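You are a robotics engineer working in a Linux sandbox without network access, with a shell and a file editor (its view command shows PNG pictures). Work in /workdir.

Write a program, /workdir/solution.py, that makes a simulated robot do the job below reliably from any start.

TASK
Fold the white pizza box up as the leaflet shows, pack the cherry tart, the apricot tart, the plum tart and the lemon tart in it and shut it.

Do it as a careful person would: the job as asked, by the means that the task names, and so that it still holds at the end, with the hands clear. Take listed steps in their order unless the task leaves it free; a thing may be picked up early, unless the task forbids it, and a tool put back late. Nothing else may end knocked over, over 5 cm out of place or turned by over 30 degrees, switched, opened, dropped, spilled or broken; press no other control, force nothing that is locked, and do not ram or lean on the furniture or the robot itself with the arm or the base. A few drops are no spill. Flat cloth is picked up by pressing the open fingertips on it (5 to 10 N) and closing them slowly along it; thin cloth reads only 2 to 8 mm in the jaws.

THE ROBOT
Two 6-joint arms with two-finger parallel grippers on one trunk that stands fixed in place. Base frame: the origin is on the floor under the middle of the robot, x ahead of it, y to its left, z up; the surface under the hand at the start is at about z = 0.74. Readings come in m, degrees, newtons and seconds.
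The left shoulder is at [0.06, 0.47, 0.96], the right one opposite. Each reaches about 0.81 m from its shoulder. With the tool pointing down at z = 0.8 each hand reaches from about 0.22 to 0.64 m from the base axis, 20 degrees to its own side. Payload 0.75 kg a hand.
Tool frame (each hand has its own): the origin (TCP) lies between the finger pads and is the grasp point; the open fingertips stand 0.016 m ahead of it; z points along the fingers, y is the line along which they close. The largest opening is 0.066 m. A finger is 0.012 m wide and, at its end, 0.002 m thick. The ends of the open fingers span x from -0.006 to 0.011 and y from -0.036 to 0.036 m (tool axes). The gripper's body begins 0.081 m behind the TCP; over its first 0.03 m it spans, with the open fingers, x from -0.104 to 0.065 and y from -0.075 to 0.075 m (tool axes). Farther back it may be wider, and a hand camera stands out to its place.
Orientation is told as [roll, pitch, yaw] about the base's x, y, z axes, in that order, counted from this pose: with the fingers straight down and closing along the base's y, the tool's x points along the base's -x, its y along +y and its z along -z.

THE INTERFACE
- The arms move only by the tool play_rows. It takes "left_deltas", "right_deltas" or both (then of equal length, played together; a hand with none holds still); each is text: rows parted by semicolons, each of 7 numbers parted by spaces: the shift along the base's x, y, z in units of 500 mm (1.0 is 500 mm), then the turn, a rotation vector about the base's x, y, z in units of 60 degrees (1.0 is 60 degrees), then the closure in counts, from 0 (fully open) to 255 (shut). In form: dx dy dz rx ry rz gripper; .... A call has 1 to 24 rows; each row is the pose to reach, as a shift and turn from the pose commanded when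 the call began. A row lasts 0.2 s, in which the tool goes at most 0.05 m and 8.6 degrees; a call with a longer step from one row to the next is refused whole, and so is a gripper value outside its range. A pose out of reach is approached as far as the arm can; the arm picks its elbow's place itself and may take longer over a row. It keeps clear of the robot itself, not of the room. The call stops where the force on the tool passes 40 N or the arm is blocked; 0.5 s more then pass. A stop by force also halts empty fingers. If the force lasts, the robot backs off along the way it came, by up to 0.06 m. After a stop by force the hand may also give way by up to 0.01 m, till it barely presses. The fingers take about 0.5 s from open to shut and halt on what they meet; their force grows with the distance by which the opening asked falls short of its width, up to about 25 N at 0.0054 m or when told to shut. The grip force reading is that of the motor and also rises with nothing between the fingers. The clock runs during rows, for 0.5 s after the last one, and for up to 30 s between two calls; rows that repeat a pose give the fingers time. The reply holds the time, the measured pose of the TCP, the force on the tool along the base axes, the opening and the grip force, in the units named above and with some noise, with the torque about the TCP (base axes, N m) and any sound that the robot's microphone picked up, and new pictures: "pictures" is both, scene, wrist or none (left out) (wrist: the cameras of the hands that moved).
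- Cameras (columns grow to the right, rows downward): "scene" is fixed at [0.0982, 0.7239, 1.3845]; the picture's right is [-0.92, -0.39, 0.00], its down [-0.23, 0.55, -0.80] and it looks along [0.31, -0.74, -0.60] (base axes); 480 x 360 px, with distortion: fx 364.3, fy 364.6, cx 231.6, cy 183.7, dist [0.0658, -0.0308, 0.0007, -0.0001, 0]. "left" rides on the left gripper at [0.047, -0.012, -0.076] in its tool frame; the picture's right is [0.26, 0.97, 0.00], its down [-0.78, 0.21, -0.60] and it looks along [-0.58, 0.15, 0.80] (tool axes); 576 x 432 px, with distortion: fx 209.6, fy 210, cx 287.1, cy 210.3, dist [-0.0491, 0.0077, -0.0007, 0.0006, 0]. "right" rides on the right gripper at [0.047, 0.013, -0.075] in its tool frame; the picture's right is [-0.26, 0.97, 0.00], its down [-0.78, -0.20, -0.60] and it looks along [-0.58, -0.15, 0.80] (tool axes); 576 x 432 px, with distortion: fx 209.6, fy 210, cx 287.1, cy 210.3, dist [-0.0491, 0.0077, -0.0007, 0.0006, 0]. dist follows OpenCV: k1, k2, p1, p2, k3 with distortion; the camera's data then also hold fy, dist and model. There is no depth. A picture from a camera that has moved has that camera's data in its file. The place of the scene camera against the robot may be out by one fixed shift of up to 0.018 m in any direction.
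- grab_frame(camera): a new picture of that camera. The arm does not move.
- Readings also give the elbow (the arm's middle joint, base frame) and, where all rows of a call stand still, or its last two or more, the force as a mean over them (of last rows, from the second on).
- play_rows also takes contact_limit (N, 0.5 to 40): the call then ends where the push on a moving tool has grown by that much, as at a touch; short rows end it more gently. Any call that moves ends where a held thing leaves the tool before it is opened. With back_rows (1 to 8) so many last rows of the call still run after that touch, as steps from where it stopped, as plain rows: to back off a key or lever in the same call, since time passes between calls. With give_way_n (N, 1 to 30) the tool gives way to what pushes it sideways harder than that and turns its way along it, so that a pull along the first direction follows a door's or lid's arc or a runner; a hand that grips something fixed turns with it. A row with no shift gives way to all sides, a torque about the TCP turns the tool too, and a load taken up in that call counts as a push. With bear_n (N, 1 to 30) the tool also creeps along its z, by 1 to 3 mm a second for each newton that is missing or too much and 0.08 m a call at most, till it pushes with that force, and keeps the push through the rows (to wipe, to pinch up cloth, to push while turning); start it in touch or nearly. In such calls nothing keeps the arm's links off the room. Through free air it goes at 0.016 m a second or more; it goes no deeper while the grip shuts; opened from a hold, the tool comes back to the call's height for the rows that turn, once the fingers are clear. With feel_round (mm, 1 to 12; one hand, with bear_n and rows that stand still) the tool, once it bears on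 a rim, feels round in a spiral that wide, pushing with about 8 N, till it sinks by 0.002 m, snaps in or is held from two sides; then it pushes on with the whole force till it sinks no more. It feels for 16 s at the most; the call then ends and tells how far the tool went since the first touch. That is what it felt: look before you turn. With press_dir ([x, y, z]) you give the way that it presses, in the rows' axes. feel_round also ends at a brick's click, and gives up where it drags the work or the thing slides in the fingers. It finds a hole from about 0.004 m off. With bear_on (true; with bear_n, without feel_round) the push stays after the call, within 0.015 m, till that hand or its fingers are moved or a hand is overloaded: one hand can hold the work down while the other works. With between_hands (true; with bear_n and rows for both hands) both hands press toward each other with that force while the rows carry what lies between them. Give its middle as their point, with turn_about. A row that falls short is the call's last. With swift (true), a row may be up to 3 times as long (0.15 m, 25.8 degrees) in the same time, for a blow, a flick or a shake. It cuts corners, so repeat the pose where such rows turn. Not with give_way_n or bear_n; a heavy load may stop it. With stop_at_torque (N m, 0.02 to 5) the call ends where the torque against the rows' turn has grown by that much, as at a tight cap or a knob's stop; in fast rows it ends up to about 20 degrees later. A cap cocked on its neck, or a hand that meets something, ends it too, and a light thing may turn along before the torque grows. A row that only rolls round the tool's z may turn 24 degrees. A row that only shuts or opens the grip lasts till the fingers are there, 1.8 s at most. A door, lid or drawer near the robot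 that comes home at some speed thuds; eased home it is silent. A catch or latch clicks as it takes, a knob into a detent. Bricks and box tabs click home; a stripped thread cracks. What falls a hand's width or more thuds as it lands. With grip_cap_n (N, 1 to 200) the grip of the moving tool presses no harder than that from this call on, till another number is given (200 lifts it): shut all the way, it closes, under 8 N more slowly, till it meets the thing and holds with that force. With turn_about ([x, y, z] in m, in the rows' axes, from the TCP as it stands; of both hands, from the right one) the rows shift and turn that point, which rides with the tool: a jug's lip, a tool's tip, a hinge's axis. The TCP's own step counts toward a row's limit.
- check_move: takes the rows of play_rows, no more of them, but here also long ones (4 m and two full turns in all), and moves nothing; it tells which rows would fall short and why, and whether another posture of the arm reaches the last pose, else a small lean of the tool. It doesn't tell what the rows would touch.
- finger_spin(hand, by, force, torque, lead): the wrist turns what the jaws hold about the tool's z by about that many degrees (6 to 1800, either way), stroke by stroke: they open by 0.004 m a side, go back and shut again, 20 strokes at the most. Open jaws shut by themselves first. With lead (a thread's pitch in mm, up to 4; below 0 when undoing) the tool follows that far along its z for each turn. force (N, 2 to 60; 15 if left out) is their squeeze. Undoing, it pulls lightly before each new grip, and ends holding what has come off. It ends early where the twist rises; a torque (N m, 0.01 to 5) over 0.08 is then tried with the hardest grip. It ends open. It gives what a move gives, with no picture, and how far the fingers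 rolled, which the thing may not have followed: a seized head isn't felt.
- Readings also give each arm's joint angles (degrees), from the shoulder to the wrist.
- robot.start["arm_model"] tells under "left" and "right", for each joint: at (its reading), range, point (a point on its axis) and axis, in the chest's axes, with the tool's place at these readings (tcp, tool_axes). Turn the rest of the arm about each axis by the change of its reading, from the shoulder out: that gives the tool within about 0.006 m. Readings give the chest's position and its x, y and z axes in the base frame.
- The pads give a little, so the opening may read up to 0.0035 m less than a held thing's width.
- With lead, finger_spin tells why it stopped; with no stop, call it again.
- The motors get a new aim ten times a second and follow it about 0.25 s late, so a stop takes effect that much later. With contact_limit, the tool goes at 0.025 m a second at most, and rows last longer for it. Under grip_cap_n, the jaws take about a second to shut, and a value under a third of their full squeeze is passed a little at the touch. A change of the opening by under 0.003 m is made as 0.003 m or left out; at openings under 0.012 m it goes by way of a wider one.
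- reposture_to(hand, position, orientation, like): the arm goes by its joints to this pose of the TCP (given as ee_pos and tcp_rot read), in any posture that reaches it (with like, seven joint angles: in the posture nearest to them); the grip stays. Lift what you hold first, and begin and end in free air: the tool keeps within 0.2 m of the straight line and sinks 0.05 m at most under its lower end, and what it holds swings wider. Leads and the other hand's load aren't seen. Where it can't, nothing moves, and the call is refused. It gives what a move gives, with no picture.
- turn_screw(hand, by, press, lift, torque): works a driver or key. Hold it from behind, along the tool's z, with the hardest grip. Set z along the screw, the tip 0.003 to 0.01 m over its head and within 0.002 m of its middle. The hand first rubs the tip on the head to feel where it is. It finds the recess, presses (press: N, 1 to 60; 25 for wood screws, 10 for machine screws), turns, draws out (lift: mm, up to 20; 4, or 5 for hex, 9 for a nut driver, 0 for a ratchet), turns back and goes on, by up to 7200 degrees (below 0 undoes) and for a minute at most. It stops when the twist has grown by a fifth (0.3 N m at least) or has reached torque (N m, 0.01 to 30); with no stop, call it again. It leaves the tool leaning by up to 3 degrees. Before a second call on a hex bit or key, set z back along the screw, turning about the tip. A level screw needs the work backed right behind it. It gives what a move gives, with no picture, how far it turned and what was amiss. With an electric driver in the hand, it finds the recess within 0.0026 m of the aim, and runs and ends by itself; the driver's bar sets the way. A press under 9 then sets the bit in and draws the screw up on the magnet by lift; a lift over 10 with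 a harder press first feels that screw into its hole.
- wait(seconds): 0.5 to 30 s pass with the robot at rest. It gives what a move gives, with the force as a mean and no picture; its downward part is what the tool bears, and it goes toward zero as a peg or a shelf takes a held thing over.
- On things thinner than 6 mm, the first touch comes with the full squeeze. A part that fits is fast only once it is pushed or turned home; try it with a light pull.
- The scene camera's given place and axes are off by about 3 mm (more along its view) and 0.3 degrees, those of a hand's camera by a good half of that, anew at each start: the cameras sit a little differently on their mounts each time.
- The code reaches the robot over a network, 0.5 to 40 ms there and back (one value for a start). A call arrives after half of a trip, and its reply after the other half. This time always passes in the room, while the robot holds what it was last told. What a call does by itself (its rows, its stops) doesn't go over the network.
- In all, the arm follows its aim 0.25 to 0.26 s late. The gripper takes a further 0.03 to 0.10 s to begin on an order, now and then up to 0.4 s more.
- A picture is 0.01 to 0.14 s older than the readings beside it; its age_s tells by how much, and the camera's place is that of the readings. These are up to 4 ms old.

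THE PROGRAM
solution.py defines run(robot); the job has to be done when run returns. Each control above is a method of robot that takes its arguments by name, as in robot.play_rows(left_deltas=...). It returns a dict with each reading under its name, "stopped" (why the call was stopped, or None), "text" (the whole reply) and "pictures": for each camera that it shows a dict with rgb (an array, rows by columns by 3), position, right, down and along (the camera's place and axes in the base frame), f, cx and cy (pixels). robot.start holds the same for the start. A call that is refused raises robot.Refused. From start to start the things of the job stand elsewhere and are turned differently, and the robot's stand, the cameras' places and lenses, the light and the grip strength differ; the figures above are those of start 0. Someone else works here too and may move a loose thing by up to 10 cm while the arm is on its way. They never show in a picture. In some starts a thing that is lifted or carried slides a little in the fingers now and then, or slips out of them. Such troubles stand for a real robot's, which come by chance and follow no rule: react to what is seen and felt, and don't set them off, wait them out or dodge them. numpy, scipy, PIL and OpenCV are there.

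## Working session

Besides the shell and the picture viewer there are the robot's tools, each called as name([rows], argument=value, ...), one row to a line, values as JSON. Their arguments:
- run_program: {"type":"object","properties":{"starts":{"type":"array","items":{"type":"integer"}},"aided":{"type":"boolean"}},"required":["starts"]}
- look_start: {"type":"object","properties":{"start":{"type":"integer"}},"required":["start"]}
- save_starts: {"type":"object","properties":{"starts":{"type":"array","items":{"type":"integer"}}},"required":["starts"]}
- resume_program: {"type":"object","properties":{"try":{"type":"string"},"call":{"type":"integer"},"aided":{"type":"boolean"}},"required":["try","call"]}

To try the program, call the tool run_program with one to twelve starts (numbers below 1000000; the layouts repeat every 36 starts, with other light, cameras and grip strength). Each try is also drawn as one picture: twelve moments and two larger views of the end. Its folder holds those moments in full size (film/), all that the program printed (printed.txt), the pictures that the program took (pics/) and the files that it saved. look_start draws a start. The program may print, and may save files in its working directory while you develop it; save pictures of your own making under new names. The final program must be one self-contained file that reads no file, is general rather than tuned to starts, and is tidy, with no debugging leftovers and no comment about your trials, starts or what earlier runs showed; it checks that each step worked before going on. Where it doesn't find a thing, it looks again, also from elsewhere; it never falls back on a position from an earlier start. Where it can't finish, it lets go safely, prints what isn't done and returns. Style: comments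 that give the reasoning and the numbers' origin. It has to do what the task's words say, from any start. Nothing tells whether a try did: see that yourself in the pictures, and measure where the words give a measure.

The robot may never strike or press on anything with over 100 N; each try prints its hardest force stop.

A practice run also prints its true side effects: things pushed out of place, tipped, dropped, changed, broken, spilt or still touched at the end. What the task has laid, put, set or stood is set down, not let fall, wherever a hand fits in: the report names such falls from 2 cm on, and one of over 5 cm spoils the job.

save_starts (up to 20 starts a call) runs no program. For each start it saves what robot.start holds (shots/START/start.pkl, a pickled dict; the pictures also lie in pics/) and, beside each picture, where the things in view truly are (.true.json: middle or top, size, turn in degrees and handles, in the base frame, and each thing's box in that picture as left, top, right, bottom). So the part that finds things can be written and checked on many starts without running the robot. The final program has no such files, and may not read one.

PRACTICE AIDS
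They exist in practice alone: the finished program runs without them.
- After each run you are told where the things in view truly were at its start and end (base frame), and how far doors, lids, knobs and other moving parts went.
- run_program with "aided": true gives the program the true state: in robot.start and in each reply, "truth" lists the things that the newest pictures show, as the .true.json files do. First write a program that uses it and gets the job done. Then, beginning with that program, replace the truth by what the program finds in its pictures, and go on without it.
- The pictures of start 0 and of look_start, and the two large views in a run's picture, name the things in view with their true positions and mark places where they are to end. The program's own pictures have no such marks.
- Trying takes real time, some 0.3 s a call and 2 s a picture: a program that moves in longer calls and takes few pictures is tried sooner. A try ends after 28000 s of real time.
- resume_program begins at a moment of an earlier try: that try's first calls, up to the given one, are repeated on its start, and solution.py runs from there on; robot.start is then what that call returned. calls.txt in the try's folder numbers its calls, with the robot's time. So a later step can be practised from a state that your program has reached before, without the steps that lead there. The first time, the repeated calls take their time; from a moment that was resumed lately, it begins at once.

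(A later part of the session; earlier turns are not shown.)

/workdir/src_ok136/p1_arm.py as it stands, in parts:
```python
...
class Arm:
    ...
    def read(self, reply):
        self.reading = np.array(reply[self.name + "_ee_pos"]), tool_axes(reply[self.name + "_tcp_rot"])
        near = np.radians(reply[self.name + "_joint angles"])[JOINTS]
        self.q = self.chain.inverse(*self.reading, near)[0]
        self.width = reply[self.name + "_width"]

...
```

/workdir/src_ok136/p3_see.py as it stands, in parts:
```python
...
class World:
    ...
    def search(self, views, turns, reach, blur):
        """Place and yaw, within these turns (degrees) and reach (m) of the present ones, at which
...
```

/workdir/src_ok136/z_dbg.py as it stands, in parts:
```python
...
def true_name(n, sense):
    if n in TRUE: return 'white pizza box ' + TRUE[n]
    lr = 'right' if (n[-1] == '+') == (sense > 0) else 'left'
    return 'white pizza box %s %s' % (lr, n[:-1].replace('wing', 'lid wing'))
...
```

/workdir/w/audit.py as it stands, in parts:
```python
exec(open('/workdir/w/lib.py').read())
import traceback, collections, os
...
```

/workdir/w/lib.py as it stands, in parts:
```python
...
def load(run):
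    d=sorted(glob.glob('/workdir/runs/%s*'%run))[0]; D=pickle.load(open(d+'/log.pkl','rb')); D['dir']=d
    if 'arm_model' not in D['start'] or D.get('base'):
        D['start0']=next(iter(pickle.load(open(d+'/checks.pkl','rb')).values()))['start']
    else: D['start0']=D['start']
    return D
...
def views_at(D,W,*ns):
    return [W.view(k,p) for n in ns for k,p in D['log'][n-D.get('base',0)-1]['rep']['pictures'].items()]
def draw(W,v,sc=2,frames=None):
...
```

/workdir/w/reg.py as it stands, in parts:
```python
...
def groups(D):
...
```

```bash
cd /workdir && cat src/p2_box.py | head -130; grep -n "" runs/137_start113/out.txt | sed -n 1,400p | grep -E "STEP|flap|raise_lid" | cut -c1-220
```

```text
# ---------------------------------------------------------------------------------------------
# The box. Its frame lies in the middle of the floor, half way through the card, with y toward
# the lid. All figures are millimetres measured on the flat blank; "+" and "-" name the two
# halves along x.

CARD = 2.8 * MM
SIDES = (-1, 1)


def strip(half, y0, y1):
    return [(-half, y0), (half, y0), (half, y1), (-half, y1)]


def make_panels():
    """name -> (parent, point on the hinge, hinge axis, convex outline)."""
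    panels = {
        "floor": (None, (0, 0), (1, 0), strip(91.5, -96.6, 96.6)),
        "front": ("floor", (0, -96.6), (-1, 0), strip(91.5, -144.6, -96.6)),
        "top": ("front", (0, -144.6), (-1, 0), strip(88.5, -151.4, -144.6)),
        "inner": ("top", (0, -151.4), (-1, 0), [(-87, -199), (87, -199), (88.4, -151.4), (-88.4, -151.4)]),
        "back": ("floor", (0, 96.6), (1, 0), strip(91.5, 96.6, 144.6)),
        "lid": ("back", (0, 144.6), (1, 0), strip(86.9, 144.6, 327.4)),
        "flap": ("lid", (0, 327.4), (1, 0), [(-82, 327.4), (82, 327.4), (72, 367), (-72, 367)]),
    }
    for s in SIDES:
        def mirrored(points):
            return [(s * x, y) for x, y in points][::s]
        side = named("side", s)
        panels[side] = ("floor", (s * 91.5, 0), (0, -s), mirrored(
            [(91.5, -93.2), (139.5, -93.2), (139.5, 93.2), (91.5, 93.2)]))
        panels[named("front ear", s)] = (side, (0, -93.2), (-1, 0), mirrored(
            [(94, -153.6), (129.5, -153.6), (137.8, -132), (137.8, -93.2), (94, -93.2)]))
        panels[named("back ear", s)] = (side, (0, 93.2), (1, 0), mirrored(
            [(94, 93.2), (138, 93.2), (138, 127), (128.6, 148), (94, 148)]))
        panels[named("wing", s)] = ("lid", (s * 86.9, 0), (0, -s), mirrored(
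            [(86.9, 149), (99, 153), (112, 166.5), (127, 193.5), (127, 304.3), (86.9, 321)]))
    return {name: (parent, np.r_[point, 0] * MM, np.r_[axis, 0.0], np.array(outline) * MM)
            for name, (parent, point, axis, outline) in panels.items()}


def named(part, s):
    return part + ("+" if s > 0 else "-")


PANELS = make_panels()
NAMES = list(PANELS)
# The angles at which the tabs hold these folds once they have clicked into their slots
LOCKED_FOLDS = {"front": 89.5, "top": 84, "inner": 95.5, "side-": 89, "side+": 89, "front ear-": 89.6, "front ear+": 89.6}


def lineage(name):
    return [] if name == "floor" else lineage(PANELS[name][0]) + [name]


def panel_frames(R, origin, angles):
    """name -> (R, t) that carries a point of the flat blank to its place; angles by NAMES."""
    frames = {"floor": (R, origin)}
    for name, angle in zip(NAMES[1:], angles[1:]):
        parent, point, axis, _ = PANELS[name]
        Rp, tp = frames[parent]
        Rc = Rp @ turn(axis * angle)
        frames[name] = Rc, tp + Rp @ point - Rc @ point
    return frames


def outline_edges(outline):
    """Start, direction, outward normal and length of each edge of an anticlockwise outline."""
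    step = np.roll(outline, -1, 0) - outline
    length = np.linalg.norm(step, axis=1)
    along = step / length[:, None]
    return outline, along, along[:, ::-1] * [1, -1], length


EDGES = {name: outline_edges(PANELS[name][3]) for name in NAMES}


def on_hinge(name, point):
    _, origin, axis, _ = PANELS[name]
    return name != "floor" and abs(np.cross(axis, np.r_[point, 0] - origin)[2]) < 0.1 * MM


def make_marks():
    """Points along the lines that show in a picture: (panel, point, outward normal, kind)."""
    marks = []
    for k, name in enumerate(NAMES[1:], 1):
        children = [c for c in NAMES if PANELS[c][0] == name]
        for start, along, out, length in zip(*EDGES[name]):
            middle = start + along * length / 2
            if length < 15 * MM or any(on_hinge(c, middle) for c in children):
                continue
            kind = HINGE if on_hinge(name, middle) else CUT if "lid" in lineage(name) and abs(out[0]) < 0.7 else FLUTED
            for t in np.linspace(4 * MM, length - 4 * MM, max(2, int(length / (5.5 * MM)))):
                point = start + along * t
                if name == "inner" and out[1] < -0.9:       # two tabs stand out by 3 mm
                    if min(abs(abs(point[0]) - x * MM) for x in (33.5, 67.5)) < 3 * MM:
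                        continue
                    point = point + out * 3 * MM * (33.5 * MM < abs(point[0]) < 67.5 * MM)
                marks.append((k, *point, 0, *out, 0, kind))
    for x in np.arange(38, 66, 4.5):                        # the two slots in the floor
        marks += [(0, s * x * MM, -89.8 * MM, 0, 0, 1, 0, SLOT) for s in SIDES]
    marks = np.array(marks)
    return marks[:, 0].astype(int), marks[:, 1:4], marks[:, 4:7], marks[:, 7].astype(int)


# Most cuts lay the flutes bare, a brown band; those across the lid look white.
CUT, FLUTED, HINGE, SLOT = range(4)
MARK_PANEL, MARK_POINT, MARK_OUT, MARK_KIND = make_marks()
MARK_IN_HEM = (MARK_KIND == SLOT) | np.array(["front ear" in NAMES[k] for k in MARK_PANEL])
MOVED_BY = np.array([[hinge in lineage(name) for hinge in NAMES] for name in NAMES])


def first_hit(frames, eye, points):
    """Panel that the ray from eye through each point meets first (-1: none), and how far off."""
    rays = points - eye
    rays = rays / np.linalg.norm(rays, axis=1)[:, None]
    which, reach = np.full(len(rays), -1), np.full(len(rays), np.inf)
    for k, name in enumerate(NAMES):
        R, t = frames[name]
        origin, local = R.T @ (eye - t), rays @ R
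        far = -origin[2] / np.where(np.abs(local[:, 2]) < 1e-6, 1e-6, local[:, 2])
        start, _, out, _ = EDGES[name]
        outside = ((origin[:2] + far[:, None] * local[:, :2]) @ out.T - (start * out).sum(1)).max(1)
        hit = (far > 0) & (far < reach) & (outside < 0)
        which[hit], reach[hit] = k, far[hit]
    return which, reach
1:== STEP 0 finding the blank and learning how the arms stand call 0 t0 real 0 level 0.0 0.0 
20:== STEP 1 placing the blank call 13 t16 real 42 level 0.0 0.0 edge 0.000
37:== STEP 2 raising the sides call 80 t127 real 127 level 0.0 0.0 
43:== STEP 3 raising the sides call 141 t244 real 190 level 0.0 0.4 
52:== STEP 4 folding the back ears in call 214 t368 real 265 level 0.0 0.9 
62:== STEP 5 folding the front ears in call 244 t418 real 302 level 0.0 0.9 
66:== STEP 6 folding and locking the front wall call 261 t448 real 321 level 0.0 0.9 
74:== STEP 7 folding the lid's wings call 337 t579 real 406 level 0.0 1.3 
85:== STEP 8 folding the lid's wings call 421 t725 real 490 level 0.3 1.3 
95:== STEP 9 folding the lid's flap call 506 t877 real 573 level 0.5 1.3 
97:527   measure/observe ll q0.99 box 417 -61 -4.4 err 1.5 -0.3 -0.4 flap=24.6~1(24.6) be+=78.4~2(73.6) play 0.17
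99:While bending the flap: stopped in row 5 (left hand): the force on the tool passed its limit at 40 N (the readings are from after the stop); the commanded pose is now the measured one.
100:541   measure/observe ll q0.99 box 418 -64 -4.8 err 3.3 0.2 0.2 flap=24.1~1(25.3) be+=78.4~2(73.5) play 0.19
101:557   measure/observe ll q0.98 box 420 -66 -4.8 err 2.9 0.4 0.2 flap=47.5~1(45.2) be+=78.4~2(73.5) play 0.15
102:569   measure/observe ll q0.98 box 421 -65 -4.8 err 2.9 0.1 0.2 flap=54.8~1(52.2) be+=78.4~3(73.4) play 0.17
103:== STEP 10 setting the back ears square call 570 t988 real 628 level 0.8 1.3 
112:== STEP 11 raising the back wall and the lid call 599 t1032 real 661 level 0.8 1.3 
113:602   raise_lid/observe l q0.98 box 414 -43 -3.5 err -1.5 0.7 -0.5 flap=56.3~0(51.8) be-=91.6~3(?85.0) play 0.11
114:607   raise_lid/observe lr q0.96 box 415 -43 -2.9 err -0.7 1.2 0.1 back=16.5~1(?0.0) be-=91.0~2(85.1) play 0.15
115:615   raise_lid/observe sr q0.96 box 414 -44 -2.9 err -1.6 -0.3 0.1 back=35.1~1(?0.0) lid=-1.0~1(3.5) play 0.22
116:== STEP 12 packing the cherry tart call 617 t1070 real 685 level 0.8 1.3 
117:633   pack/observe ls q0.98 box 414 -44 -2.6 err -1.5 -0.5 0.4 flap=56.3~1(?51.8) play 0.16
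118:== STEP 13 packing the apricot tart call 638 t1107 real 703 level 0.8 1.3 
119:651   pack/observe rs q0.99 box 414 -44 -2.9 err -1.6 0.2 0.1 flap=56.2~2(?51.8) play 0.17
120:== STEP 14 packing the plum tart call 656 t1135 real 718 level 0.8 1.3 
121:670   pack/observe ls q1.00 box 414 -44 -3.0 err -1.6 0.1 -0.0 flap=56.2~2(?51.8) play 0.14
122:== STEP 15 packing the lemon tart call 675 t1166 real 733 level 0.8 1.3 
123:689   pack/observe rs q1.00 box 414 -44 -3.0 err -1.5 -0.4 -0.0 flap=56.3~2(51.8) play 0.16
124:== STEP 16 shutting the lid call 694 t1194 real 748 level 0.8 1.3 
125:699   shut/observe sr q1.00 box 413 -43 -3.2 err -0.5 -0.2 -0.2 flap=56.2~2(51.8) play 0.14
126:706   lower_lid/observe sr q0.81 box 414 -46 -3.1 err -0.4 26.1 -1.1 lid=62.0~2(49.9) flap=20.9~2(51.6) be-=85.6~2(90.0) play 0.13
127:706   lower_lid/observe sr q0.83 box 413 -47 -3.1 err -0.5 24.5 -1.1 lid=60.2~2(49.9) flap=19.9~1(51.6) be-=85.6~2(90.0) play 0.20
128:706   lower_lid/observe sr q0.39 box 414 -28 -2.6 err 0.1 44.2 -0.6 lid=60.8~4(49.9) flap=48.0~13(51.6) be-=85.6~2(90.0) play 0.14
129:706   lower_lid/observe sr q0.86 box 413 -48 -3.2 err -0.6 24.3 -1.2 lid=60.1~2(49.9) flap=19.9~1(51.6) be-=85.6~2(90.0) play 0.21
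130:721 STOPPED ['close_lid', 'tuck_flap'] stopped in row 3 (left hand): the force on the tool passed its limit at 40 N (the readings are from after the 
131:While tucking the flap in: stopped in row 3 (left hand): the force on the tool passed its limit at 40 N (the readings are from after the stop); the commanded pose is now the measured one.
132:726   lid_is_down/observe slr q0.61 box 416 -49 -3.0 err -0.5 24.9 -0.0 lid=80.0~15(45.6) flap=60.0~18(50.1) be-=85.6~2(90.0) play 0.21
133:726   lid_is_down/observe slr q0.61 box 417 -49 -3.1 err -0.4 24.8 -0.1 lid=80.0~15(45.6) flap=60.0~18(50.1) be-=85.6~2(90.0) play 0.21
134:726   lid_is_down/observe slr q0.32 box 417 -31 -2.2 err 0.3 42.8 0.8 lid=80.0~15(45.6) flap=60.0~18(50.1) be-=85.6~2(90.0) play 0.22
135:726   lid_is_down/observe slr q0.95 box 415 -74 -3.2 err -1.7 0.3 -0.2 lid=49.2~1(45.6) flap=44.4~2(50.1) be-=85.7~2(90.0) play 0.18
136:742 STOPPED ['close_lid', 'tuck_flap'] stopped in row 5 (left hand): the force on the tool passed its limit at 40 N (the readings are from after the 
137:While tucking the flap in: stopped in row 5 (left hand): the force on the tool passed its limit at 40 N (the readings are from after the stop); the commanded pose is now the measured one.
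138:747   lid_is_down/observe slr q0.62 box 421 -76 -3.9 err 0.0 25.6 0.1 lid=80.0~15(45.5) flap=60.0~18(57.1) be-=85.7~2(89.9) play 0.19
139:747   lid_is_down/observe slr q0.62 box 421 -77 -4.0 err 0.2 25.4 0.0 lid=80.0~15(45.5) flap=60.0~18(57.1) be-=85.7~2(89.9) play 0.19
140:747   lid_is_down/observe slr q0.31 box 422 -57 -3.3 err 1.3 44.6 0.7 lid=80.0~15(45.5) flap=60.0~18(57.1) be-=85.7~2(89.9) play 0.18
141:747   lid_is_down/observe slr q0.96 box 419 -102 -4.1 err -2.0 0.5 -0.1 lid=48.1~1(45.5) flap=43.9~3(57.1) play 0.14
142:757 STOPPED ['close_lid', 'tuck_flap'] stopped in row 3 (left hand): the force on the tool passed its limit at 40 N (the readings are from after the 
143:While tucking the flap in: stopped in row 3 (left hand): the force on the tool passed its limit at 40 N (the readings are from after the stop); the commanded pose is now the measured one.
144:762   lid_is_down/observe slr q0.62 box 426 -110 -5.2 err -0.8 27.0 -0.2 back=88.0~2(83.9) lid=80.0~15(41.8) flap=60.0~18(68.3) play 0.13
145:762   lid_is_down/observe slr q0.63 box 426 -110 -5.4 err -0.7 26.8 -0.4 back=88.0~2(83.9) lid=80.0~15(41.8) flap=60.0~18(68.3) play 0.15
146:762   lid_is_down/observe slr q0.25 box 430 -87 -2.3 err 2.6 49.6 2.7 back=88.0~2(83.9) lid=80.0~15(41.8) flap=60.0~18(68.3) play 0.15
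147:762   lid_is_down/observe slr q0.94 box 426 -135 -5.4 err -1.5 2.1 -0.4 lid=47.5~1(41.8) flap=79.2~1(68.3) play 0.14
149:791   <module>/find_box_again slr q0.96 box 432 -148 -7.4 err -2.8 3.5 -0.4 back=50.2~1(?83.9) lid=42.2~1(42.6) flap=69.5~4(70.7) play 0.10
150:791   <module>/find_box_again slr q0.96 box 433 -150 -7.5 err -1.9 1.5 -0.5 back=50.0~1(?83.9) lid=42.4~1(42.6) flap=69.5~4(70.7) play 0.12
151:795   shut/observe sr q0.90 box 432 -147 -7.6 err -2.6 3.5 -0.6 back=49.8~1(?83.9) flap=70.0~4(70.7) play 0.12
152:806   lower_sprung_lid/observe sr q1.00 box 433 -147 -7.2 err -3.3 3.8 -0.2 lid=62.5~2(61.7) flap=66.9~2(70.6) play 0.13
153:While tucking the flap in: a pose is out of the left hand's reach.
155:828   <module>/find_box_again slr q0.90 box 433 -149 -7.3 err -2.8 3.5 -0.3 back=49.9~1(49.8) lid=42.3~2(42.6) flap=64.7~4(70.8) play 0.11
156:828   <module>/find_box_again slr q0.90 box 433 -149 -7.3 err -2.7 3.3 -0.3 back=49.9~1(49.8) lid=42.3~2(42.6) flap=64.7~4(70.8) play 0.11
157:832   shut/observe sr q0.91 box 433 -148 -7.3 err -2.8 3.8 -0.3 flap=65.5~4(70.8) play 0.12
158:843   lower_sprung_lid/observe sr q1.00 box 433 -149 -7.1 err -3.2 4.7 -0.1 lid=63.2~2(62.3) flap=66.6~2(70.7) play 0.09
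159:While tucking the flap in: a pose is out of the left hand's reach.
161:865   <module>/find_box_again slr q0.91 box 433 -150 -7.0 err -2.8 3.5 0.0 back=50.0~2(49.7) lid=42.1~2(42.5) flap=70.8~4(70.8) play 0.10
162:865   <module>/find_box_again slr q0.91 box 433 -150 -7.0 err -2.6 3.6 0.0 back=50.0~2(49.7) lid=42.1~2(42.5) flap=70.8~4(70.8) play 0.10
163:869   shut/observe sr q0.91 box 433 -150 -7.0 err -2.7 3.8 -0.0 flap=71.1~3(70.8) play 0.11
164:880   lower_sprung_lid/observe sr q0.99 box 433 -151 -6.8 err -3.2 4.0 0.2 lid=63.8~2(63.0) flap=67.3~2(70.7) play 0.09
165:While tucking the flap in: a pose is out of the left hand's reach.
167:902   <module>/find_box_again slr q0.93 box 434 -152 -6.5 err -2.5 3.8 -0.5 back=49.5~2(50.3) lid=44.9~2(43.6) flap=45.6~4(70.8) play 0.12
168:902   <module>/find_box_again slr q0.93 box 434 -152 -6.5 err -2.4 3.7 -0.5 back=49.5~2(50.3) lid=44.9~2(43.6) flap=45.6~4(70.8) play 0.12
169:906   shut/observe sr q0.90 box 434 -152 -6.5 err -2.2 4.1 -0.5 flap=47.2~3(70.8) play 0.12
170:917   lower_sprung_lid/observe sr q0.99 box 433 -153 -6.5 err -3.0 4.7 -0.5 lid=62.5~2(62.5) flap=68.0~2(70.7) play 0.08
171:While tucking the flap in: a pose is out of the left hand's reach.
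173:939   <module>/find_box_again slr q0.90 box 434 -155 -6.4 err -2.1 3.3 -0.4 back=50.1~2(50.3) lid=46.9~2(43.7) flap=22.8~4(70.8) play 0.15
174:939   <module>/find_box_again slr q0.91 box 434 -155 -6.4 err -2.1 3.1 -0.4 back=49.8~2(50.3) lid=45.9~2(43.7) flap=25.6~4(70.8) play 0.14
175:943   shut/observe sr q0.88 box 434 -155 -6.4 err -2.1 3.4 -0.4 flap=27.1~4(70.8) play 0.15
176:954   lower_sprung_lid/observe sr q0.99 box 433 -155 -6.2 err -2.9 4.6 -0.2 lid=63.5~2(63.5) flap=68.3~2(70.7) play 0.06
177:While tucking the flap in: a pose is out of the left hand's reach.
179:976   <module>/find_box_again slr q0.91 box 434 -157 -6.0 err -2.2 3.2 -0.0 back=49.7~2(50.6) lid=46.6~2(43.8) flap=27.5~4(70.8) play 0.13
180:976   <module>/find_box_again slr q0.91 box 434 -157 -6.0 err -2.1 3.2 -0.0 back=49.7~2(50.6) lid=46.6~2(43.8) flap=27.5~4(70.8) play 0.13
181:980   shut/observe sr q0.87 box 434 -156 -6.1 err -2.2 3.5 -0.1 flap=28.9~4(70.8) play 0.13
182:991   lower_sprung_lid/observe sr q1.00 box 434 -158 -6.2 err -3.2 4.9 -0.2 lid=65.1~2(66.1) flap=68.6~3(70.7) play 0.07
183:While tucking the flap in: a pose is out of the left hand's reach.
185:1013   <module>/find_box_again slr q0.88 box 435 -160 -6.0 err -2.6 3.8 0.0 back=50.3~2(50.7) lid=47.9~2(43.9) flap=20.1~4(70.7) play 0.15
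186:1013   <module>/find_box_again slr q0.88 box 436 -160 -6.0 err -2.4 3.5 0.0 back=50.2~2(50.7) lid=48.0~2(43.9) flap=20.1~4(70.7) play 0.16
187:1017   shut/observe sr q0.85 box 435 -160 -5.9 err -2.6 3.8 0.1 lid=48.2~1(43.9) flap=20.7~3(70.7) play 0.16
190:1038   <module>/find_box_again slr q0.98 box 451 -171 -13.8 err -3.6 4.7 0.2 back=49.9~1(?50.7) lid=45.5~1(43.8) flap=43.7~4(70.6) play 0.09
191:1038   <module>/find_box_again slr q0.97 box 453 -172 -14.0 err -2.4 3.6 -0.0 back=50.0~1(?50.7) lid=48.1~1(43.8) flap=22.5~4(70.6) play 0.18
192:1042   shut/observe sr q0.89 box 452 -171 -13.8 err -3.4 5.0 0.2 flap=45.4~3(70.6) play 0.09
194:1061   <module>/find_box_again slr q0.98 box 451 -171 -13.8 err -3.7 5.0 0.2 back=50.7~2(50.7) lid=43.7~2(43.8) flap=68.3~1(70.6) play 0.08
195:1061   <module>/find_box_again slr q0.98 box 452 -171 -13.8 err -3.4 5.0 0.2 back=50.8~2(50.7) lid=43.7~2(43.8) flap=68.3~1(70.6) play 0.08
```

```bash
cd /workdir && cat > w/y1.py <<'E'
exec(open('/workdir/w/lib.py').read())
D=load(sys.argv[1]); ns=[int(a) for a in sys.argv[2:]]
ims=[]
for n in ns:
    e=D['log'][n-D.get('base',0)-1]; r=e['rep']
    print(n,{t['name'].replace('white pizza box ',''):round(t['now'],1) for t in r.get('truth',[]) if 'now' in t})
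    for k,p in r['pictures'].items():
        im=cv2.resize(np.asarray(p['rgb']).astype(np.uint8)[:,:,::-1],(768,576),interpolation=cv2.INTER_CUBIC); cv2.putText(im,'%d %s'%(n,k),(5,20),0,0.7,(0,0,255),2); ims.append(im)
while len(ims)%2: ims.append(np.zeros_like(ims[0]))
cv2.imwrite('/workdir/w/y1.png',np.vstack([np.hstack(ims[i:i+2]) for i in range(0,len(ims),2)]))
E
python3 w/y1.py 137_start113 705 706 725 726; sed -n 74,95p runs/137_start113/out.txt | cut -c1-200;  sed -n 103,112p runs/137_start113/out.txt | cut -c1-200
```

```text
705 {'lid': 49.9, 'back wall': 90.5, 'right lid wing': 86.6, 'lid flap': 51.6, 'left lid wing': 87.0, 'right back ear': 90.1, 'wall top': 83.4, 'left back ear': 90.0, 'front wall': 89.4, 'inner wall': 95.7}
706 {'lid': 49.9, 'back wall': 90.5, 'right lid wing': 86.6, 'lid flap': 51.6, 'left lid wing': 87.0, 'right back ear': 90.1, 'wall top': 83.4, 'left back ear': 90.0, 'front wall': 89.4, 'inner wall': 95.7}
725 {'back wall': 90.5, 'lid': 45.6, 'right back ear': 90.0, 'left back ear': 90.0, 'wall top': 83.4, 'lid flap': 50.1, 'right lid wing': 86.5, 'front wall': 89.4, 'left lid wing': 86.9, 'inner wall': 95.7}
726 {'back wall': 90.5, 'lid': 45.6, 'right back ear': 90.0, 'left back ear': 90.0, 'wall top': 83.4, 'lid flap': 50.1, 'right lid wing': 86.5, 'front wall': 89.4, 'left lid wing': 86.9, 'inner wall': 95.7}
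== STEP 7 folding the lid's wings call 337 t579 real 406 level 0.0 1.3 
342   drag/observe lr q0.94 box 412 -48 -5.8 err -0.5 1.9 -0.8 play 0.18
349   centre/drag slr q0.92 box 410 -40 -3.7 err -1.6 2.2 -0.7 play 0.21
349   centre/drag slr q0.92 box 410 -40 -3.7 err -1.5 1.6 -0.7 play 0.21
349   centre/drag slr q0.92 box 411 -41 -3.8 err -1.4 1.0 -0.8 play 0.21
355   measure/observe ll q1.00 box 411 -40 -3.8 err -1.1 1.6 -0.8 play 0.15
371   measure/observe ll q0.99 box 410 -42 -3.3 err -1.4 1.3 -0.3 wing+=22.2~1(23.5) play 0.19
387   measure/observe ll q0.98 box 409 -43 -2.9 err -1.3 2.1 -0.9 wing+=37.1~1(37.9) play 0.23
399   measure/observe ll q0.94 box 405 -43 -3.0 err -0.5 1.3 0.0 wing+=68.5~0(68.6) play 0.26
409   measure/observe ll q0.99 box 407 -43 -3.3 err 0.4 0.5 -0.3 be+=78.1~1(73.8) wing+=77.3~0(77.3) play 0.35
420   measure/observe ll q0.98 box 406 -46 -2.8 err 0.6 0.1 0.2 be+=78.0~1(73.8) wing+=87.3~0(87.1) play 0.34
== STEP 8 folding the lid's wings call 421 t725 real 490 level 0.3 1.3 
426   measure/observe ll q0.99 box 405 -45 -3.0 err -0.2 0.8 0.0 be+=78.0~1(73.8) play 0.17
432 STOPPED ['set_to', 'bite'] stopped in row 5 (left hand): the force on the tool passed its limit at 40 N (the readings are from after the 
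While bending the wing-: stopped in row 5 (left hand): the force on the tool passed its limit at 40 N (the readings are from after the stop); the commanded pose is now the measured one.
440   measure/observe ll q0.99 box 407 -48 -3.6 err -0.8 1.3 -0.6 wing-=0.0~1(0.1) be+=78.0~1(73.8) play 0.10
456   measure/observe ll q0.98 box 409 -50 -3.8 err -0.5 0.5 -0.8 wing-=23.5~1(23.8) be+=78.2~1(73.8) play 0.12
472   measure/observe ll q0.99 box 411 -53 -3.7 err -0.6 1.1 -0.7 wing-=40.5~0(40.0) be+=78.3~1(73.7) play 0.15
484   measure/observe ll q0.95 box 411 -53 -3.8 err -1.1 1.6 -0.8 wing-=68.8~0(68.6) be+=78.3~1(73.7) play 0.09
494   measure/observe ll q1.00 box 409 -54 -3.9 err -0.1 1.1 0.1 wing-=78.4~0(77.9) be+=78.3~1(73.7) play 0.14
505   measure/observe ll q0.99 box 414 -56 -4.4 err -0.7 0.8 -0.4 wing-=87.0~0(87.0) be+=78.4~1(73.7) play 0.15
== STEP 9 folding the lid's flap call 506 t877 real 573 level 0.5 1.3 
== STEP 10 setting the back ears square call 570 t988 real 628 level 0.8 1.3 
575   drag/observe lr q0.97 box 418 -63 -5.2 err -0.0 1.9 -0.2 be+=78.4~3(?73.4) play 0.20
582   centre/drag slr q0.92 box 413 -41 -1.8 err -1.2 2.7 0.2 be+=78.4~3(?73.4) play 0.21
582   centre/drag slr q0.92 box 413 -42 -1.9 err -1.0 2.0 0.1 be+=78.4~3(?73.4) play 0.21
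582   centre/drag slr q0.92 box 413 -43 -1.9 err -0.9 1.3 0.1 be+=78.4~3(?73.4) play 0.21
582   centre/drag slr q0.92 box 413 -43 -1.9 err -0.7 0.6 0.1 be+=78.4~3(?73.4) play 0.22
590   fold_ears/observe lr q0.96 box 413 -43 -2.0 err -0.8 0.4 -0.0 play 0.08
594   swing_ear/observe l q0.98 box 414 -42 -2.1 err -0.4 0.6 -0.1 be-=92.0~3(85.1) play 0.13
598   swing_ear/observe l q0.97 box 415 -43 -3.6 err -0.8 0.8 -0.6 be-=91.9~3(85.0) be+=89.4~1(89.3) play 0.12
== STEP 11 raising the back wall and the lid call 599 t1032 real 661 level 0.8 1.3 
```

View /workdir/w/y1.png

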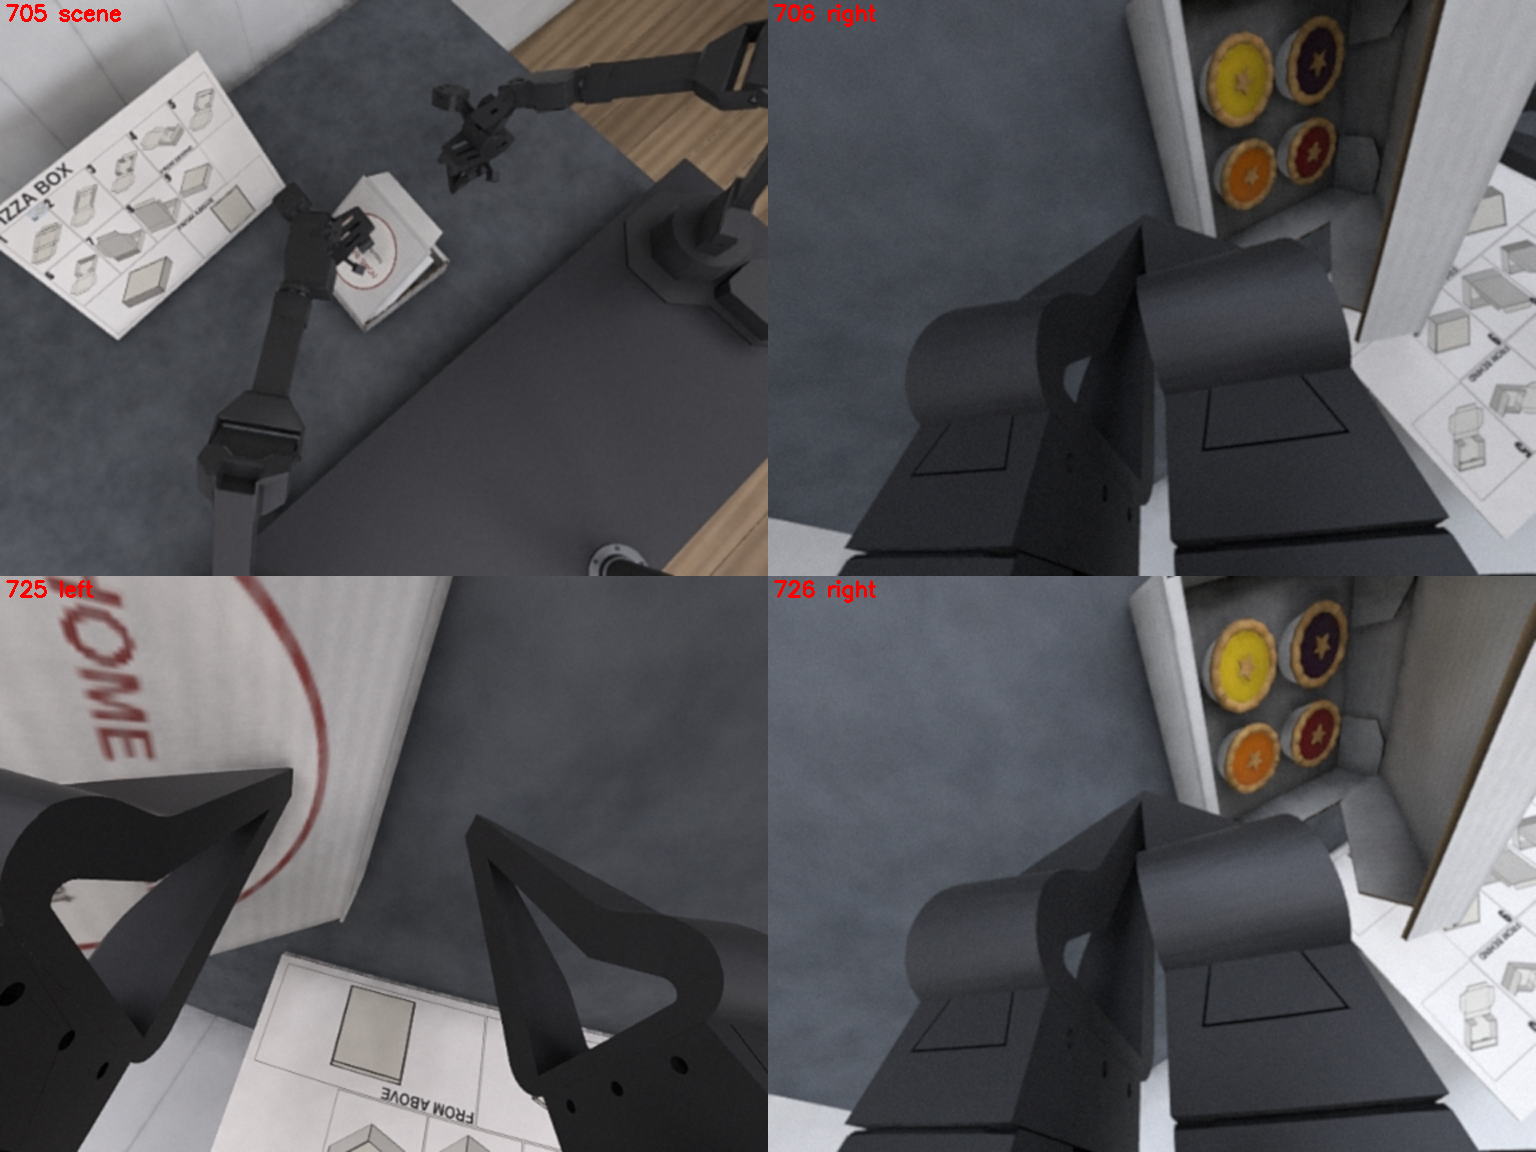

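```bash
cd /workdir && cat > w/y2.py <<'E'
import glob,re,sys
for d in sorted(glob.glob('/workdir/runs/1[1-3]*')):
    try: t=open(d+'/out.txt').read()
    except: continue
    if 'shutting the lid' not in t: continue
    s=t[t.index('shutting the lid'):]
    def get(tag):
        L=[l for l in s.split('\n') if tag in l and 'box' in l]
        if not L: return None
        n=L[0].split()[0]; L=[l for l in L if l.split()[0]==n]
        l=max(L,key=lambda l: float(re.search(r'q(\d\.\d+)',l)[1]))
        m=re.search(r'q(\S+) box (\S+) (\S+) (\S+) err (\S+) (\S+) (\S+)',l)
        if not m: return None
        v=[float(x) for x in m.groups()]
        lid=re.search(r' lid=(\S+)~\d+\(\??(\S+?)\)',l); fl=re.search(r' flap=(\S+)~\d+\(\??(\S+?)\)',l)
        return v[0],v[1]-v[4],v[2]-v[5],v[3]-v[6],lid and lid.groups(),fl and fl.groups(),v[5]
    a,b,c=get('shut/observe'),get('lower_lid/observe'),get('lid_is_down')
    if a and b and c: print(d[-14:],'y0 %.0f slide %.1f %.1f  q%.2f err %.1f lid %s flap %s | then %.1f'%(a[2],b[1]-a[1],b[2]-a[2],b[0],b[6],b[4],b[5],c[2]-b[2]),c[4], 'drags',t.count('drag/observe'))
E
python3 w/y2.py
```

```text
ns/113_start35 y0 -42 slide -0.6 -1.6  q1.00 err -3.6 lid ('58.8', '58.1') flap None | then -1.3 ('69.8', '72.1') drags 0
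ns/114_start35 y0 -42 slide -0.4 -0.8  q1.00 err -3.4 lid ('58.8', '58.2') flap None | then -16.7 ('48.8', '66.9') drags 0
ns/115_start35 y0 -42 slide -0.5 -1.8  q1.00 err -3.6 lid ('59.6', '59.1') flap None | then 0.3 ('89.5', '93.8') drags 0
ns/116_start35 y0 -42 slide -0.4 0.3  q1.00 err -4.5 lid ('60.7', '58.8') flap ('48.0', '40.2') | then -6.0 ('90.7', '94.3') drags 0
ns/117_start16 y0 -49 slide -0.8 -0.4  q1.00 err 0.2 lid ('57.7', '57.2') flap ('32.0', '50.8') | then -0.7 ('89.9', '91.2') drags 8
ns/117_start19 y0 -49 slide -0.2 -0.7  q1.00 err 0.3 lid ('59.1', '57.2') flap ('48.0', '64.0') | then 0.5 ('89.9', '93.4') drags 12
ns/117_start20 y0 -39 slide -0.5 0.3  q0.95 err -0.3 lid ('60.5', '57.7') flap ('48.0', '50.4') | then -0.9 ('88.2', '94.6') drags 10
ns/117_start21 y0 -46 slide 0.6 -0.1  q0.93 err 3.7 lid ('55.5', '55.6') flap ('51.2', '49.8') | then -2.2 ('90.1', '93.2') drags 10
ns/117_start24 y0 -42 slide 0.2 0.4  q1.00 err -3.3 lid ('61.4', '58.6') flap ('48.0', '51.2') | then -0.2 ('89.3', '94.2') drags 14
ns/117_start28 y0 -37 slide -0.5 -0.2  q0.93 err -2.6 lid ('59.4', '57.3') flap ('27.0', '50.3') | then -0.3 ('89.8', '94.1') drags 10
ns/117_start30 y0 -43 slide 0.1 -0.4  q0.95 err -1.6 lid ('58.1', '58.2') flap ('48.0', '50.6') | then -3.1 ('68.0', '69.7') drags 10
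ns/117_start31 y0 -45 slide -0.2 0.1  q1.00 err -1.7 lid ('60.2', '57.5') flap ('48.0', '50.7') | then -0.4 ('68.2', '67.3') drags 6
ns/117_start32 y0 -39 slide 0.3 0.0  q0.99 err 0.7 lid ('60.4', '59.8') flap ('22.0', '50.0') | then -3.3 ('80.0', '81.3') drags 14
ns/117_start33 y0 -44 slide -0.3 -0.5  q0.99 err -3.0 lid ('60.2', '57.1') flap ('48.0', '50.9') | then 1.7 ('89.8', '94.4') drags 10
ns/117_start34 y0 -38 slide -0.1 -0.8  q1.00 err -2.6 lid ('61.0', '58.1') flap ('48.0', '50.8') | then -2.0 ('68.4', '68.3') drags 12
ns/118_start30 y0 -43 slide 0.9 0.0  q0.95 err -1.2 lid ('60.3', '56.5') flap ('48.0', '50.6') | then 3.5 ('88.7', '94.5') drags 0
ns/122_start20 y0 -41 slide 0.0 0.1  q0.70 err -0.3 lid ('61.5', '-0.4') flap ('48.0', '43.3') | then -0.8 ('80.0', '-0.4') drags 10
/129_start1024 y0 -48 slide 0.0 -0.8  q1.00 err -0.7 lid ('61.0', '58.3') flap ('48.0', '51.9') | then 5.7 ('90.5', '94.4') drags 10
ns/129_start51 y0 -41 slide 0.1 0.1  q0.98 err -0.3 lid ('60.2', '57.4') flap ('48.0', '50.9') | then 5.1 ('89.5', '93.6') drags 10
ns/129_start52 y0 -38 slide 0.0 0.1  q0.97 err -0.0 lid ('57.7', '54.3') flap ('48.0', '50.5') | then 3.9 ('90.4', '94.6') drags 10
ns/129_start57 y0 -40 slide -0.3 -0.6  q0.86 err 2.5 lid ('54.3', '56.4') flap ('48.0', '50.0') | then 3.5 ('90.2', '94.5') drags 18
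ns/129_start59 y0 -39 slide 0.3 0.0  q0.94 err 1.8 lid ('58.3', '56.5') flap ('31.6', '51.3') | then 2.8 ('89.7', '93.7') drags 46
ns/129_start60 y0 -35 slide 0.0 0.2  q1.00 err -2.0 lid ('60.3', '57.5') flap ('48.0', '50.3') | then 1.7 ('90.4', '94.2') drags 8
ns/129_start61 y0 -38 slide 0.1 -0.1  q0.98 err -1.8 lid ('58.9', '57.5') flap ('48.4', '51.2') | then 3.3 ('88.8', '94.6') drags 10
ns/129_start62 y0 -36 slide 0.5 -0.1  q0.94 err -0.4 lid ('54.0', '56.2') flap ('48.0', '51.5') | then 2.4 ('88.2', '94.6') drags 10
ns/129_start63 y0 -42 slide 0.2 -0.5  q0.88 err -0.6 lid ('57.1', '57.7') flap ('54.8', '50.4') | then 4.3 ('88.8', '94.5') drags 8
ns/129_start64 y0 -49 slide 0.1 0.3  q1.00 err -1.1 lid ('61.0', '57.7') flap ('48.0', '49.7') | then 0.7 ('90.5', '94.2') drags 6
ns/129_start65 y0 -38 slide -0.2 0.1  q0.95 err 0.9 lid ('61.0', '58.8') flap ('48.0', '50.9') | then 4.3 ('89.4', '94.5') drags 8
ns/132_start66 y0 -46 slide -0.1 0.4  q1.00 err 2.5 lid ('61.0', '58.2') flap ('48.0', '51.1') | then 1.8 ('90.6', '94.5') drags 6
ns/132_start67 y0 -34 slide 0.3 0.3  q1.00 err -1.3 lid ('57.9', '57.6') flap ('59.0', '50.5') | then 3.4 ('90.4', '94.5') drags 4
ns/132_start68 y0 -36 slide -0.6 -0.6  q1.00 err -2.8 lid ('56.9', '57.6') flap ('48.0', '49.3') | then 1.7 ('90.8', '94.5') drags 5
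ns/132_start69 y0 -45 slide 0.4 0.8  q1.00 err 0.5 lid ('60.1', '57.9') flap ('48.0', '60.2') | then 3.8 ('90.0', '94.5') drags 7
ns/132_start70 y0 -48 slide 0.1 0.5  q0.97 err -0.4 lid ('61.1', '56.0') flap ('48.0', '50.5') | then 3.9 ('90.3', '94.5') drags 6
ns/132_start71 y0 -38 slide -0.4 -0.1  q1.00 err -3.8 lid ('57.2', '56.9') flap ('58.4', '50.4') | then 1.9 ('88.6', '94.3') drags 5
ns/132_start72 y0 -46 slide -0.2 -0.4  q1.00 err -3.7 lid ('58.5', '58.2') flap ('50.3', '49.7') | then 3.2 ('89.3', '94.5') drags 4
ns/132_start73 y0 -47 slide -0.4 -0.7  q1.00 err -3.7 lid ('61.0', '58.1') flap ('48.0', '50.8') | then 3.5 ('90.0', '94.5') drags 4
ns/132_start74 y0 -42 slide 0.7 -0.4  q1.00 err -3.6 lid ('60.6', '57.9') flap ('48.0', '44.4') | then 1.6 ('89.7', '94.6') drags 5
ns/132_start75 y0 -38 slide 0.1 0.0  q0.98 err 1.2 lid ('60.6', '58.5') flap ('48.0', '50.8') | then 3.1 ('90.5', '94.6') drags 4
ns/132_start76 y0 -31 slide -0.9 -0.6  q1.00 err -8.6 lid ('60.6', '57.7') flap ('48.0', '49.4') | then 4.3 ('88.8', '94.6') drags 7
ns/132_start77 y0 -43 slide -0.7 -0.3  q0.98 err 3.5 lid ('61.3', '57.2') flap ('32.4', '50.3') | then 3.1 ('90.1', '93.2') drags 4
ns/133_start78 y0 -47 slide 0.1 0.2  q0.99 err -1.3 lid ('56.4', '57.5') flap ('60.0', '46.4') | then 4.2 ('89.5', '94.1') drags 11
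ns/133_start79 y0 36 slide 0.5 1.0  q0.99 err 3.5 lid ('57.3', '56.7') flap ('59.4', '49.3') | then -3.1 ('89.5', '94.6') drags 5
ns/133_start80 y0 -44 slide -0.5 0.1  q0.97 err 4.1 lid ('59.5', '57.7') flap ('48.0', '51.1') | then 3.6 ('90.0', '94.5') drags 4
ns/133_start81 y0 -47 slide -0.7 0.3  q0.99 err 1.8 lid ('61.0', '56.6') flap ('48.0', '50.7') | then 4.1 ('89.0', '94.6') drags 12
ns/133_start82 y0 -39 slide 0.6 0.0  q1.00 err -4.4 lid ('60.1', '58.5') flap ('48.0', '52.1') | then 3.4 ('89.9', '94.2') drags 4
ns/133_start83 y0 -37 slide 0.7 0.1  q0.99 err -2.0 lid ('58.3', '55.8') flap ('34.1', '50.7') | then 4.3 ('90.4', '93.7') drags 4
ns/133_start84 y0 -48 slide 0.5 0.0  q0.96 err -1.6 lid ('57.1', '57.0') flap ('52.4', '50.5') | then 4.9 ('89.1', '93.8') drags 4
ns/133_start85 y0 -41 slide 0.6 -0.6  q0.96 err -4.5 lid ('59.7', '57.2') flap ('35.4', '49.1') | then 4.6 ('89.3', '94.5') drags 6
ns/133_start86 y0 -45 slide 0.4 -0.3  q0.81 err -1.1 lid ('58.1', '57.5') flap ('28.4', '50.7') | then 1.5 ('89.0', '93.1') drags 5
ns/133_start88 y0 -38 slide -0.7 -0.1  q0.99 err -1.8 lid ('55.8', '57.9') flap ('48.0', '49.5') | then 1.9 ('89.2', '94.1') drags 4
ns/133_start89 y0 -39 slide 0.2 -0.5  q0.99 err -1.8 lid ('57.9', '57.8') flap ('22.0', '51.0') | then 3.0 ('90.0', '94.5') drags 5
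s/136_start100 y0 -34 slide -0.2 0.2  q1.00 err -5.1 lid ('59.8', '57.6') flap ('48.0', '51.9') | then 3.1 ('89.7', '94.2') drags 6
s/136_start101 y0 -40 slide 0.0 -0.7  q0.94 err 1.2 lid ('61.0', '58.2') flap ('48.0', '51.6') | then 3.6 ('88.2', '94.2') drags 6
ns/136_start90 y0 -42 slide 0.0 -0.7  q0.92 err 0.3 lid ('58.6', '58.5') flap ('71.0', '50.8') | then 5.3 ('86.9', '94.3') drags 5
ns/136_start91 y0 -45 slide 0.3 0.1  q0.88 err -3.1 lid ('60.3', '60.1') flap ('26.3', '59.8') | then 1.7 ('88.6', '93.9') drags 5
ns/136_start92 y0 -49 slide 0.1 0.7  q0.99 err 3.5 lid ('57.7', '58.2') flap ('48.0', '51.0') | then 3.7 ('90.3', '94.5') drags 6
ns/136_start93 y0 -42 slide -0.2 0.5  q1.00 err 2.6 lid ('55.7', '56.1') flap ('52.7', '50.8') | then 1.9 ('90.1', '94.2') drags 9
ns/136_start94 y0 -37 slide -0.1 0.2  q0.89 err -1.4 lid ('59.1', '58.3') flap ('71.2', '51.1') | then 1.3 ('87.8', '94.2') drags 9
ns/136_start95 y0 -41 slide -0.3 -0.6  q0.99 err 1.7 lid ('61.0', '58.4') flap ('48.0', '49.3') | then 3.5 ('90.1', '94.3') drags 5
ns/136_start96 y0 -38 slide -0.4 0.4  q0.86 err -0.4 lid ('61.1', '57.3') flap ('48.0', '50.8') | then 4.3 ('90.3', '94.2') drags 4
ns/136_start97 y0 -41 slide 0.9 0.1  q0.98 err -2.3 lid ('58.1', '57.0') flap ('72.2', '50.8') | then 2.0 ('90.1', '93.7') drags 4
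ns/136_start98 y0 -37 slide -0.2 -0.3  q0.95 err -1.1 lid ('57.9', '57.2') flap ('32.0', '50.7') | then 3.0 ('90.5', '94.2') drags 9
ns/136_start99 y0 -44 slide 0.4 -1.7  q0.99 err 1.4 lid ('61.0', '57.6') flap ('48.0', '51.2') | then 4.7 ('89.7', '94.2') drags 4
s/137_start102 y0 -48 slide -0.6 0.2  q0.97 err -1.2 lid ('59.7', '59.5') flap ('49.7', '50.9') | then 2.6 ('90.2', '94.5') drags 9
s/137_start103 y0 -48 slide 0.2 0.3  q0.96 err -2.2 lid ('57.5', '57.8') flap ('70.7', '50.1') | then 1.6 ('89.3', '94.6') drags 5
s/137_start104 y0 -43 slide -0.7 -0.7  q0.98 err -5.4 lid ('55.5', '56.0') flap ('51.5', '49.5') | then 3.8 ('88.8', '94.3') drags 3
s/137_start105 y0 -36 slide 0.4 -0.7  q0.97 err -2.6 lid ('57.7', '57.8') flap ('69.3', '50.5') | then 4.7 ('90.3', '94.4') drags 5
s/137_start106 y0 -42 slide -0.3 -0.9  q0.97 err -0.6 lid ('59.0', '58.6') flap ('22.0', '51.0') | then 3.5 ('88.9', '94.6') drags 5
s/137_start107 y0 -43 slide 0.5 -0.1  q1.00 err -3.9 lid ('60.4', '56.4') flap ('48.0', '49.9') | then 4.7 ('89.7', '94.6') drags 4
s/137_start108 y0 -40 slide -0.9 -0.6  q1.00 err -0.5 lid ('61.0', '57.7') flap ('48.0', '59.5') | then 2.8 ('90.6', '94.5') drags 4
s/137_start109 y0 -36 slide 0.4 -0.7  q0.99 err -2.7 lid ('58.6', '58.3') flap ('72.2', '50.9') | then 2.0 ('90.1', '94.6') drags 7
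s/137_start110 y0 -38 slide -0.6 0.6  q1.00 err -2.1 lid ('59.0', '57.6') flap ('48.0', '51.0') | then 4.4 ('90.4', '94.6') drags 12
s/137_start111 y0 -41 slide 0.1 -0.8  q0.99 err 1.4 lid ('58.0', '57.9') flap ('22.0', '50.8') | then 1.7 ('90.6', '94.3') drags 6
s/137_start112 y0 -39 slide -0.3 0.3  q0.99 err -2.1 lid ('59.6', '56.3') flap ('48.0', '51.3') | then 1.6 ('90.5', '94.2') drags 15
s/137_start113 y0 -43 slide 0.1 -29.5  q0.86 err 24.3 lid ('60.1', '49.9') flap ('19.9', '51.6') | then -2.0 ('49.2', '45.6') drags 5
```

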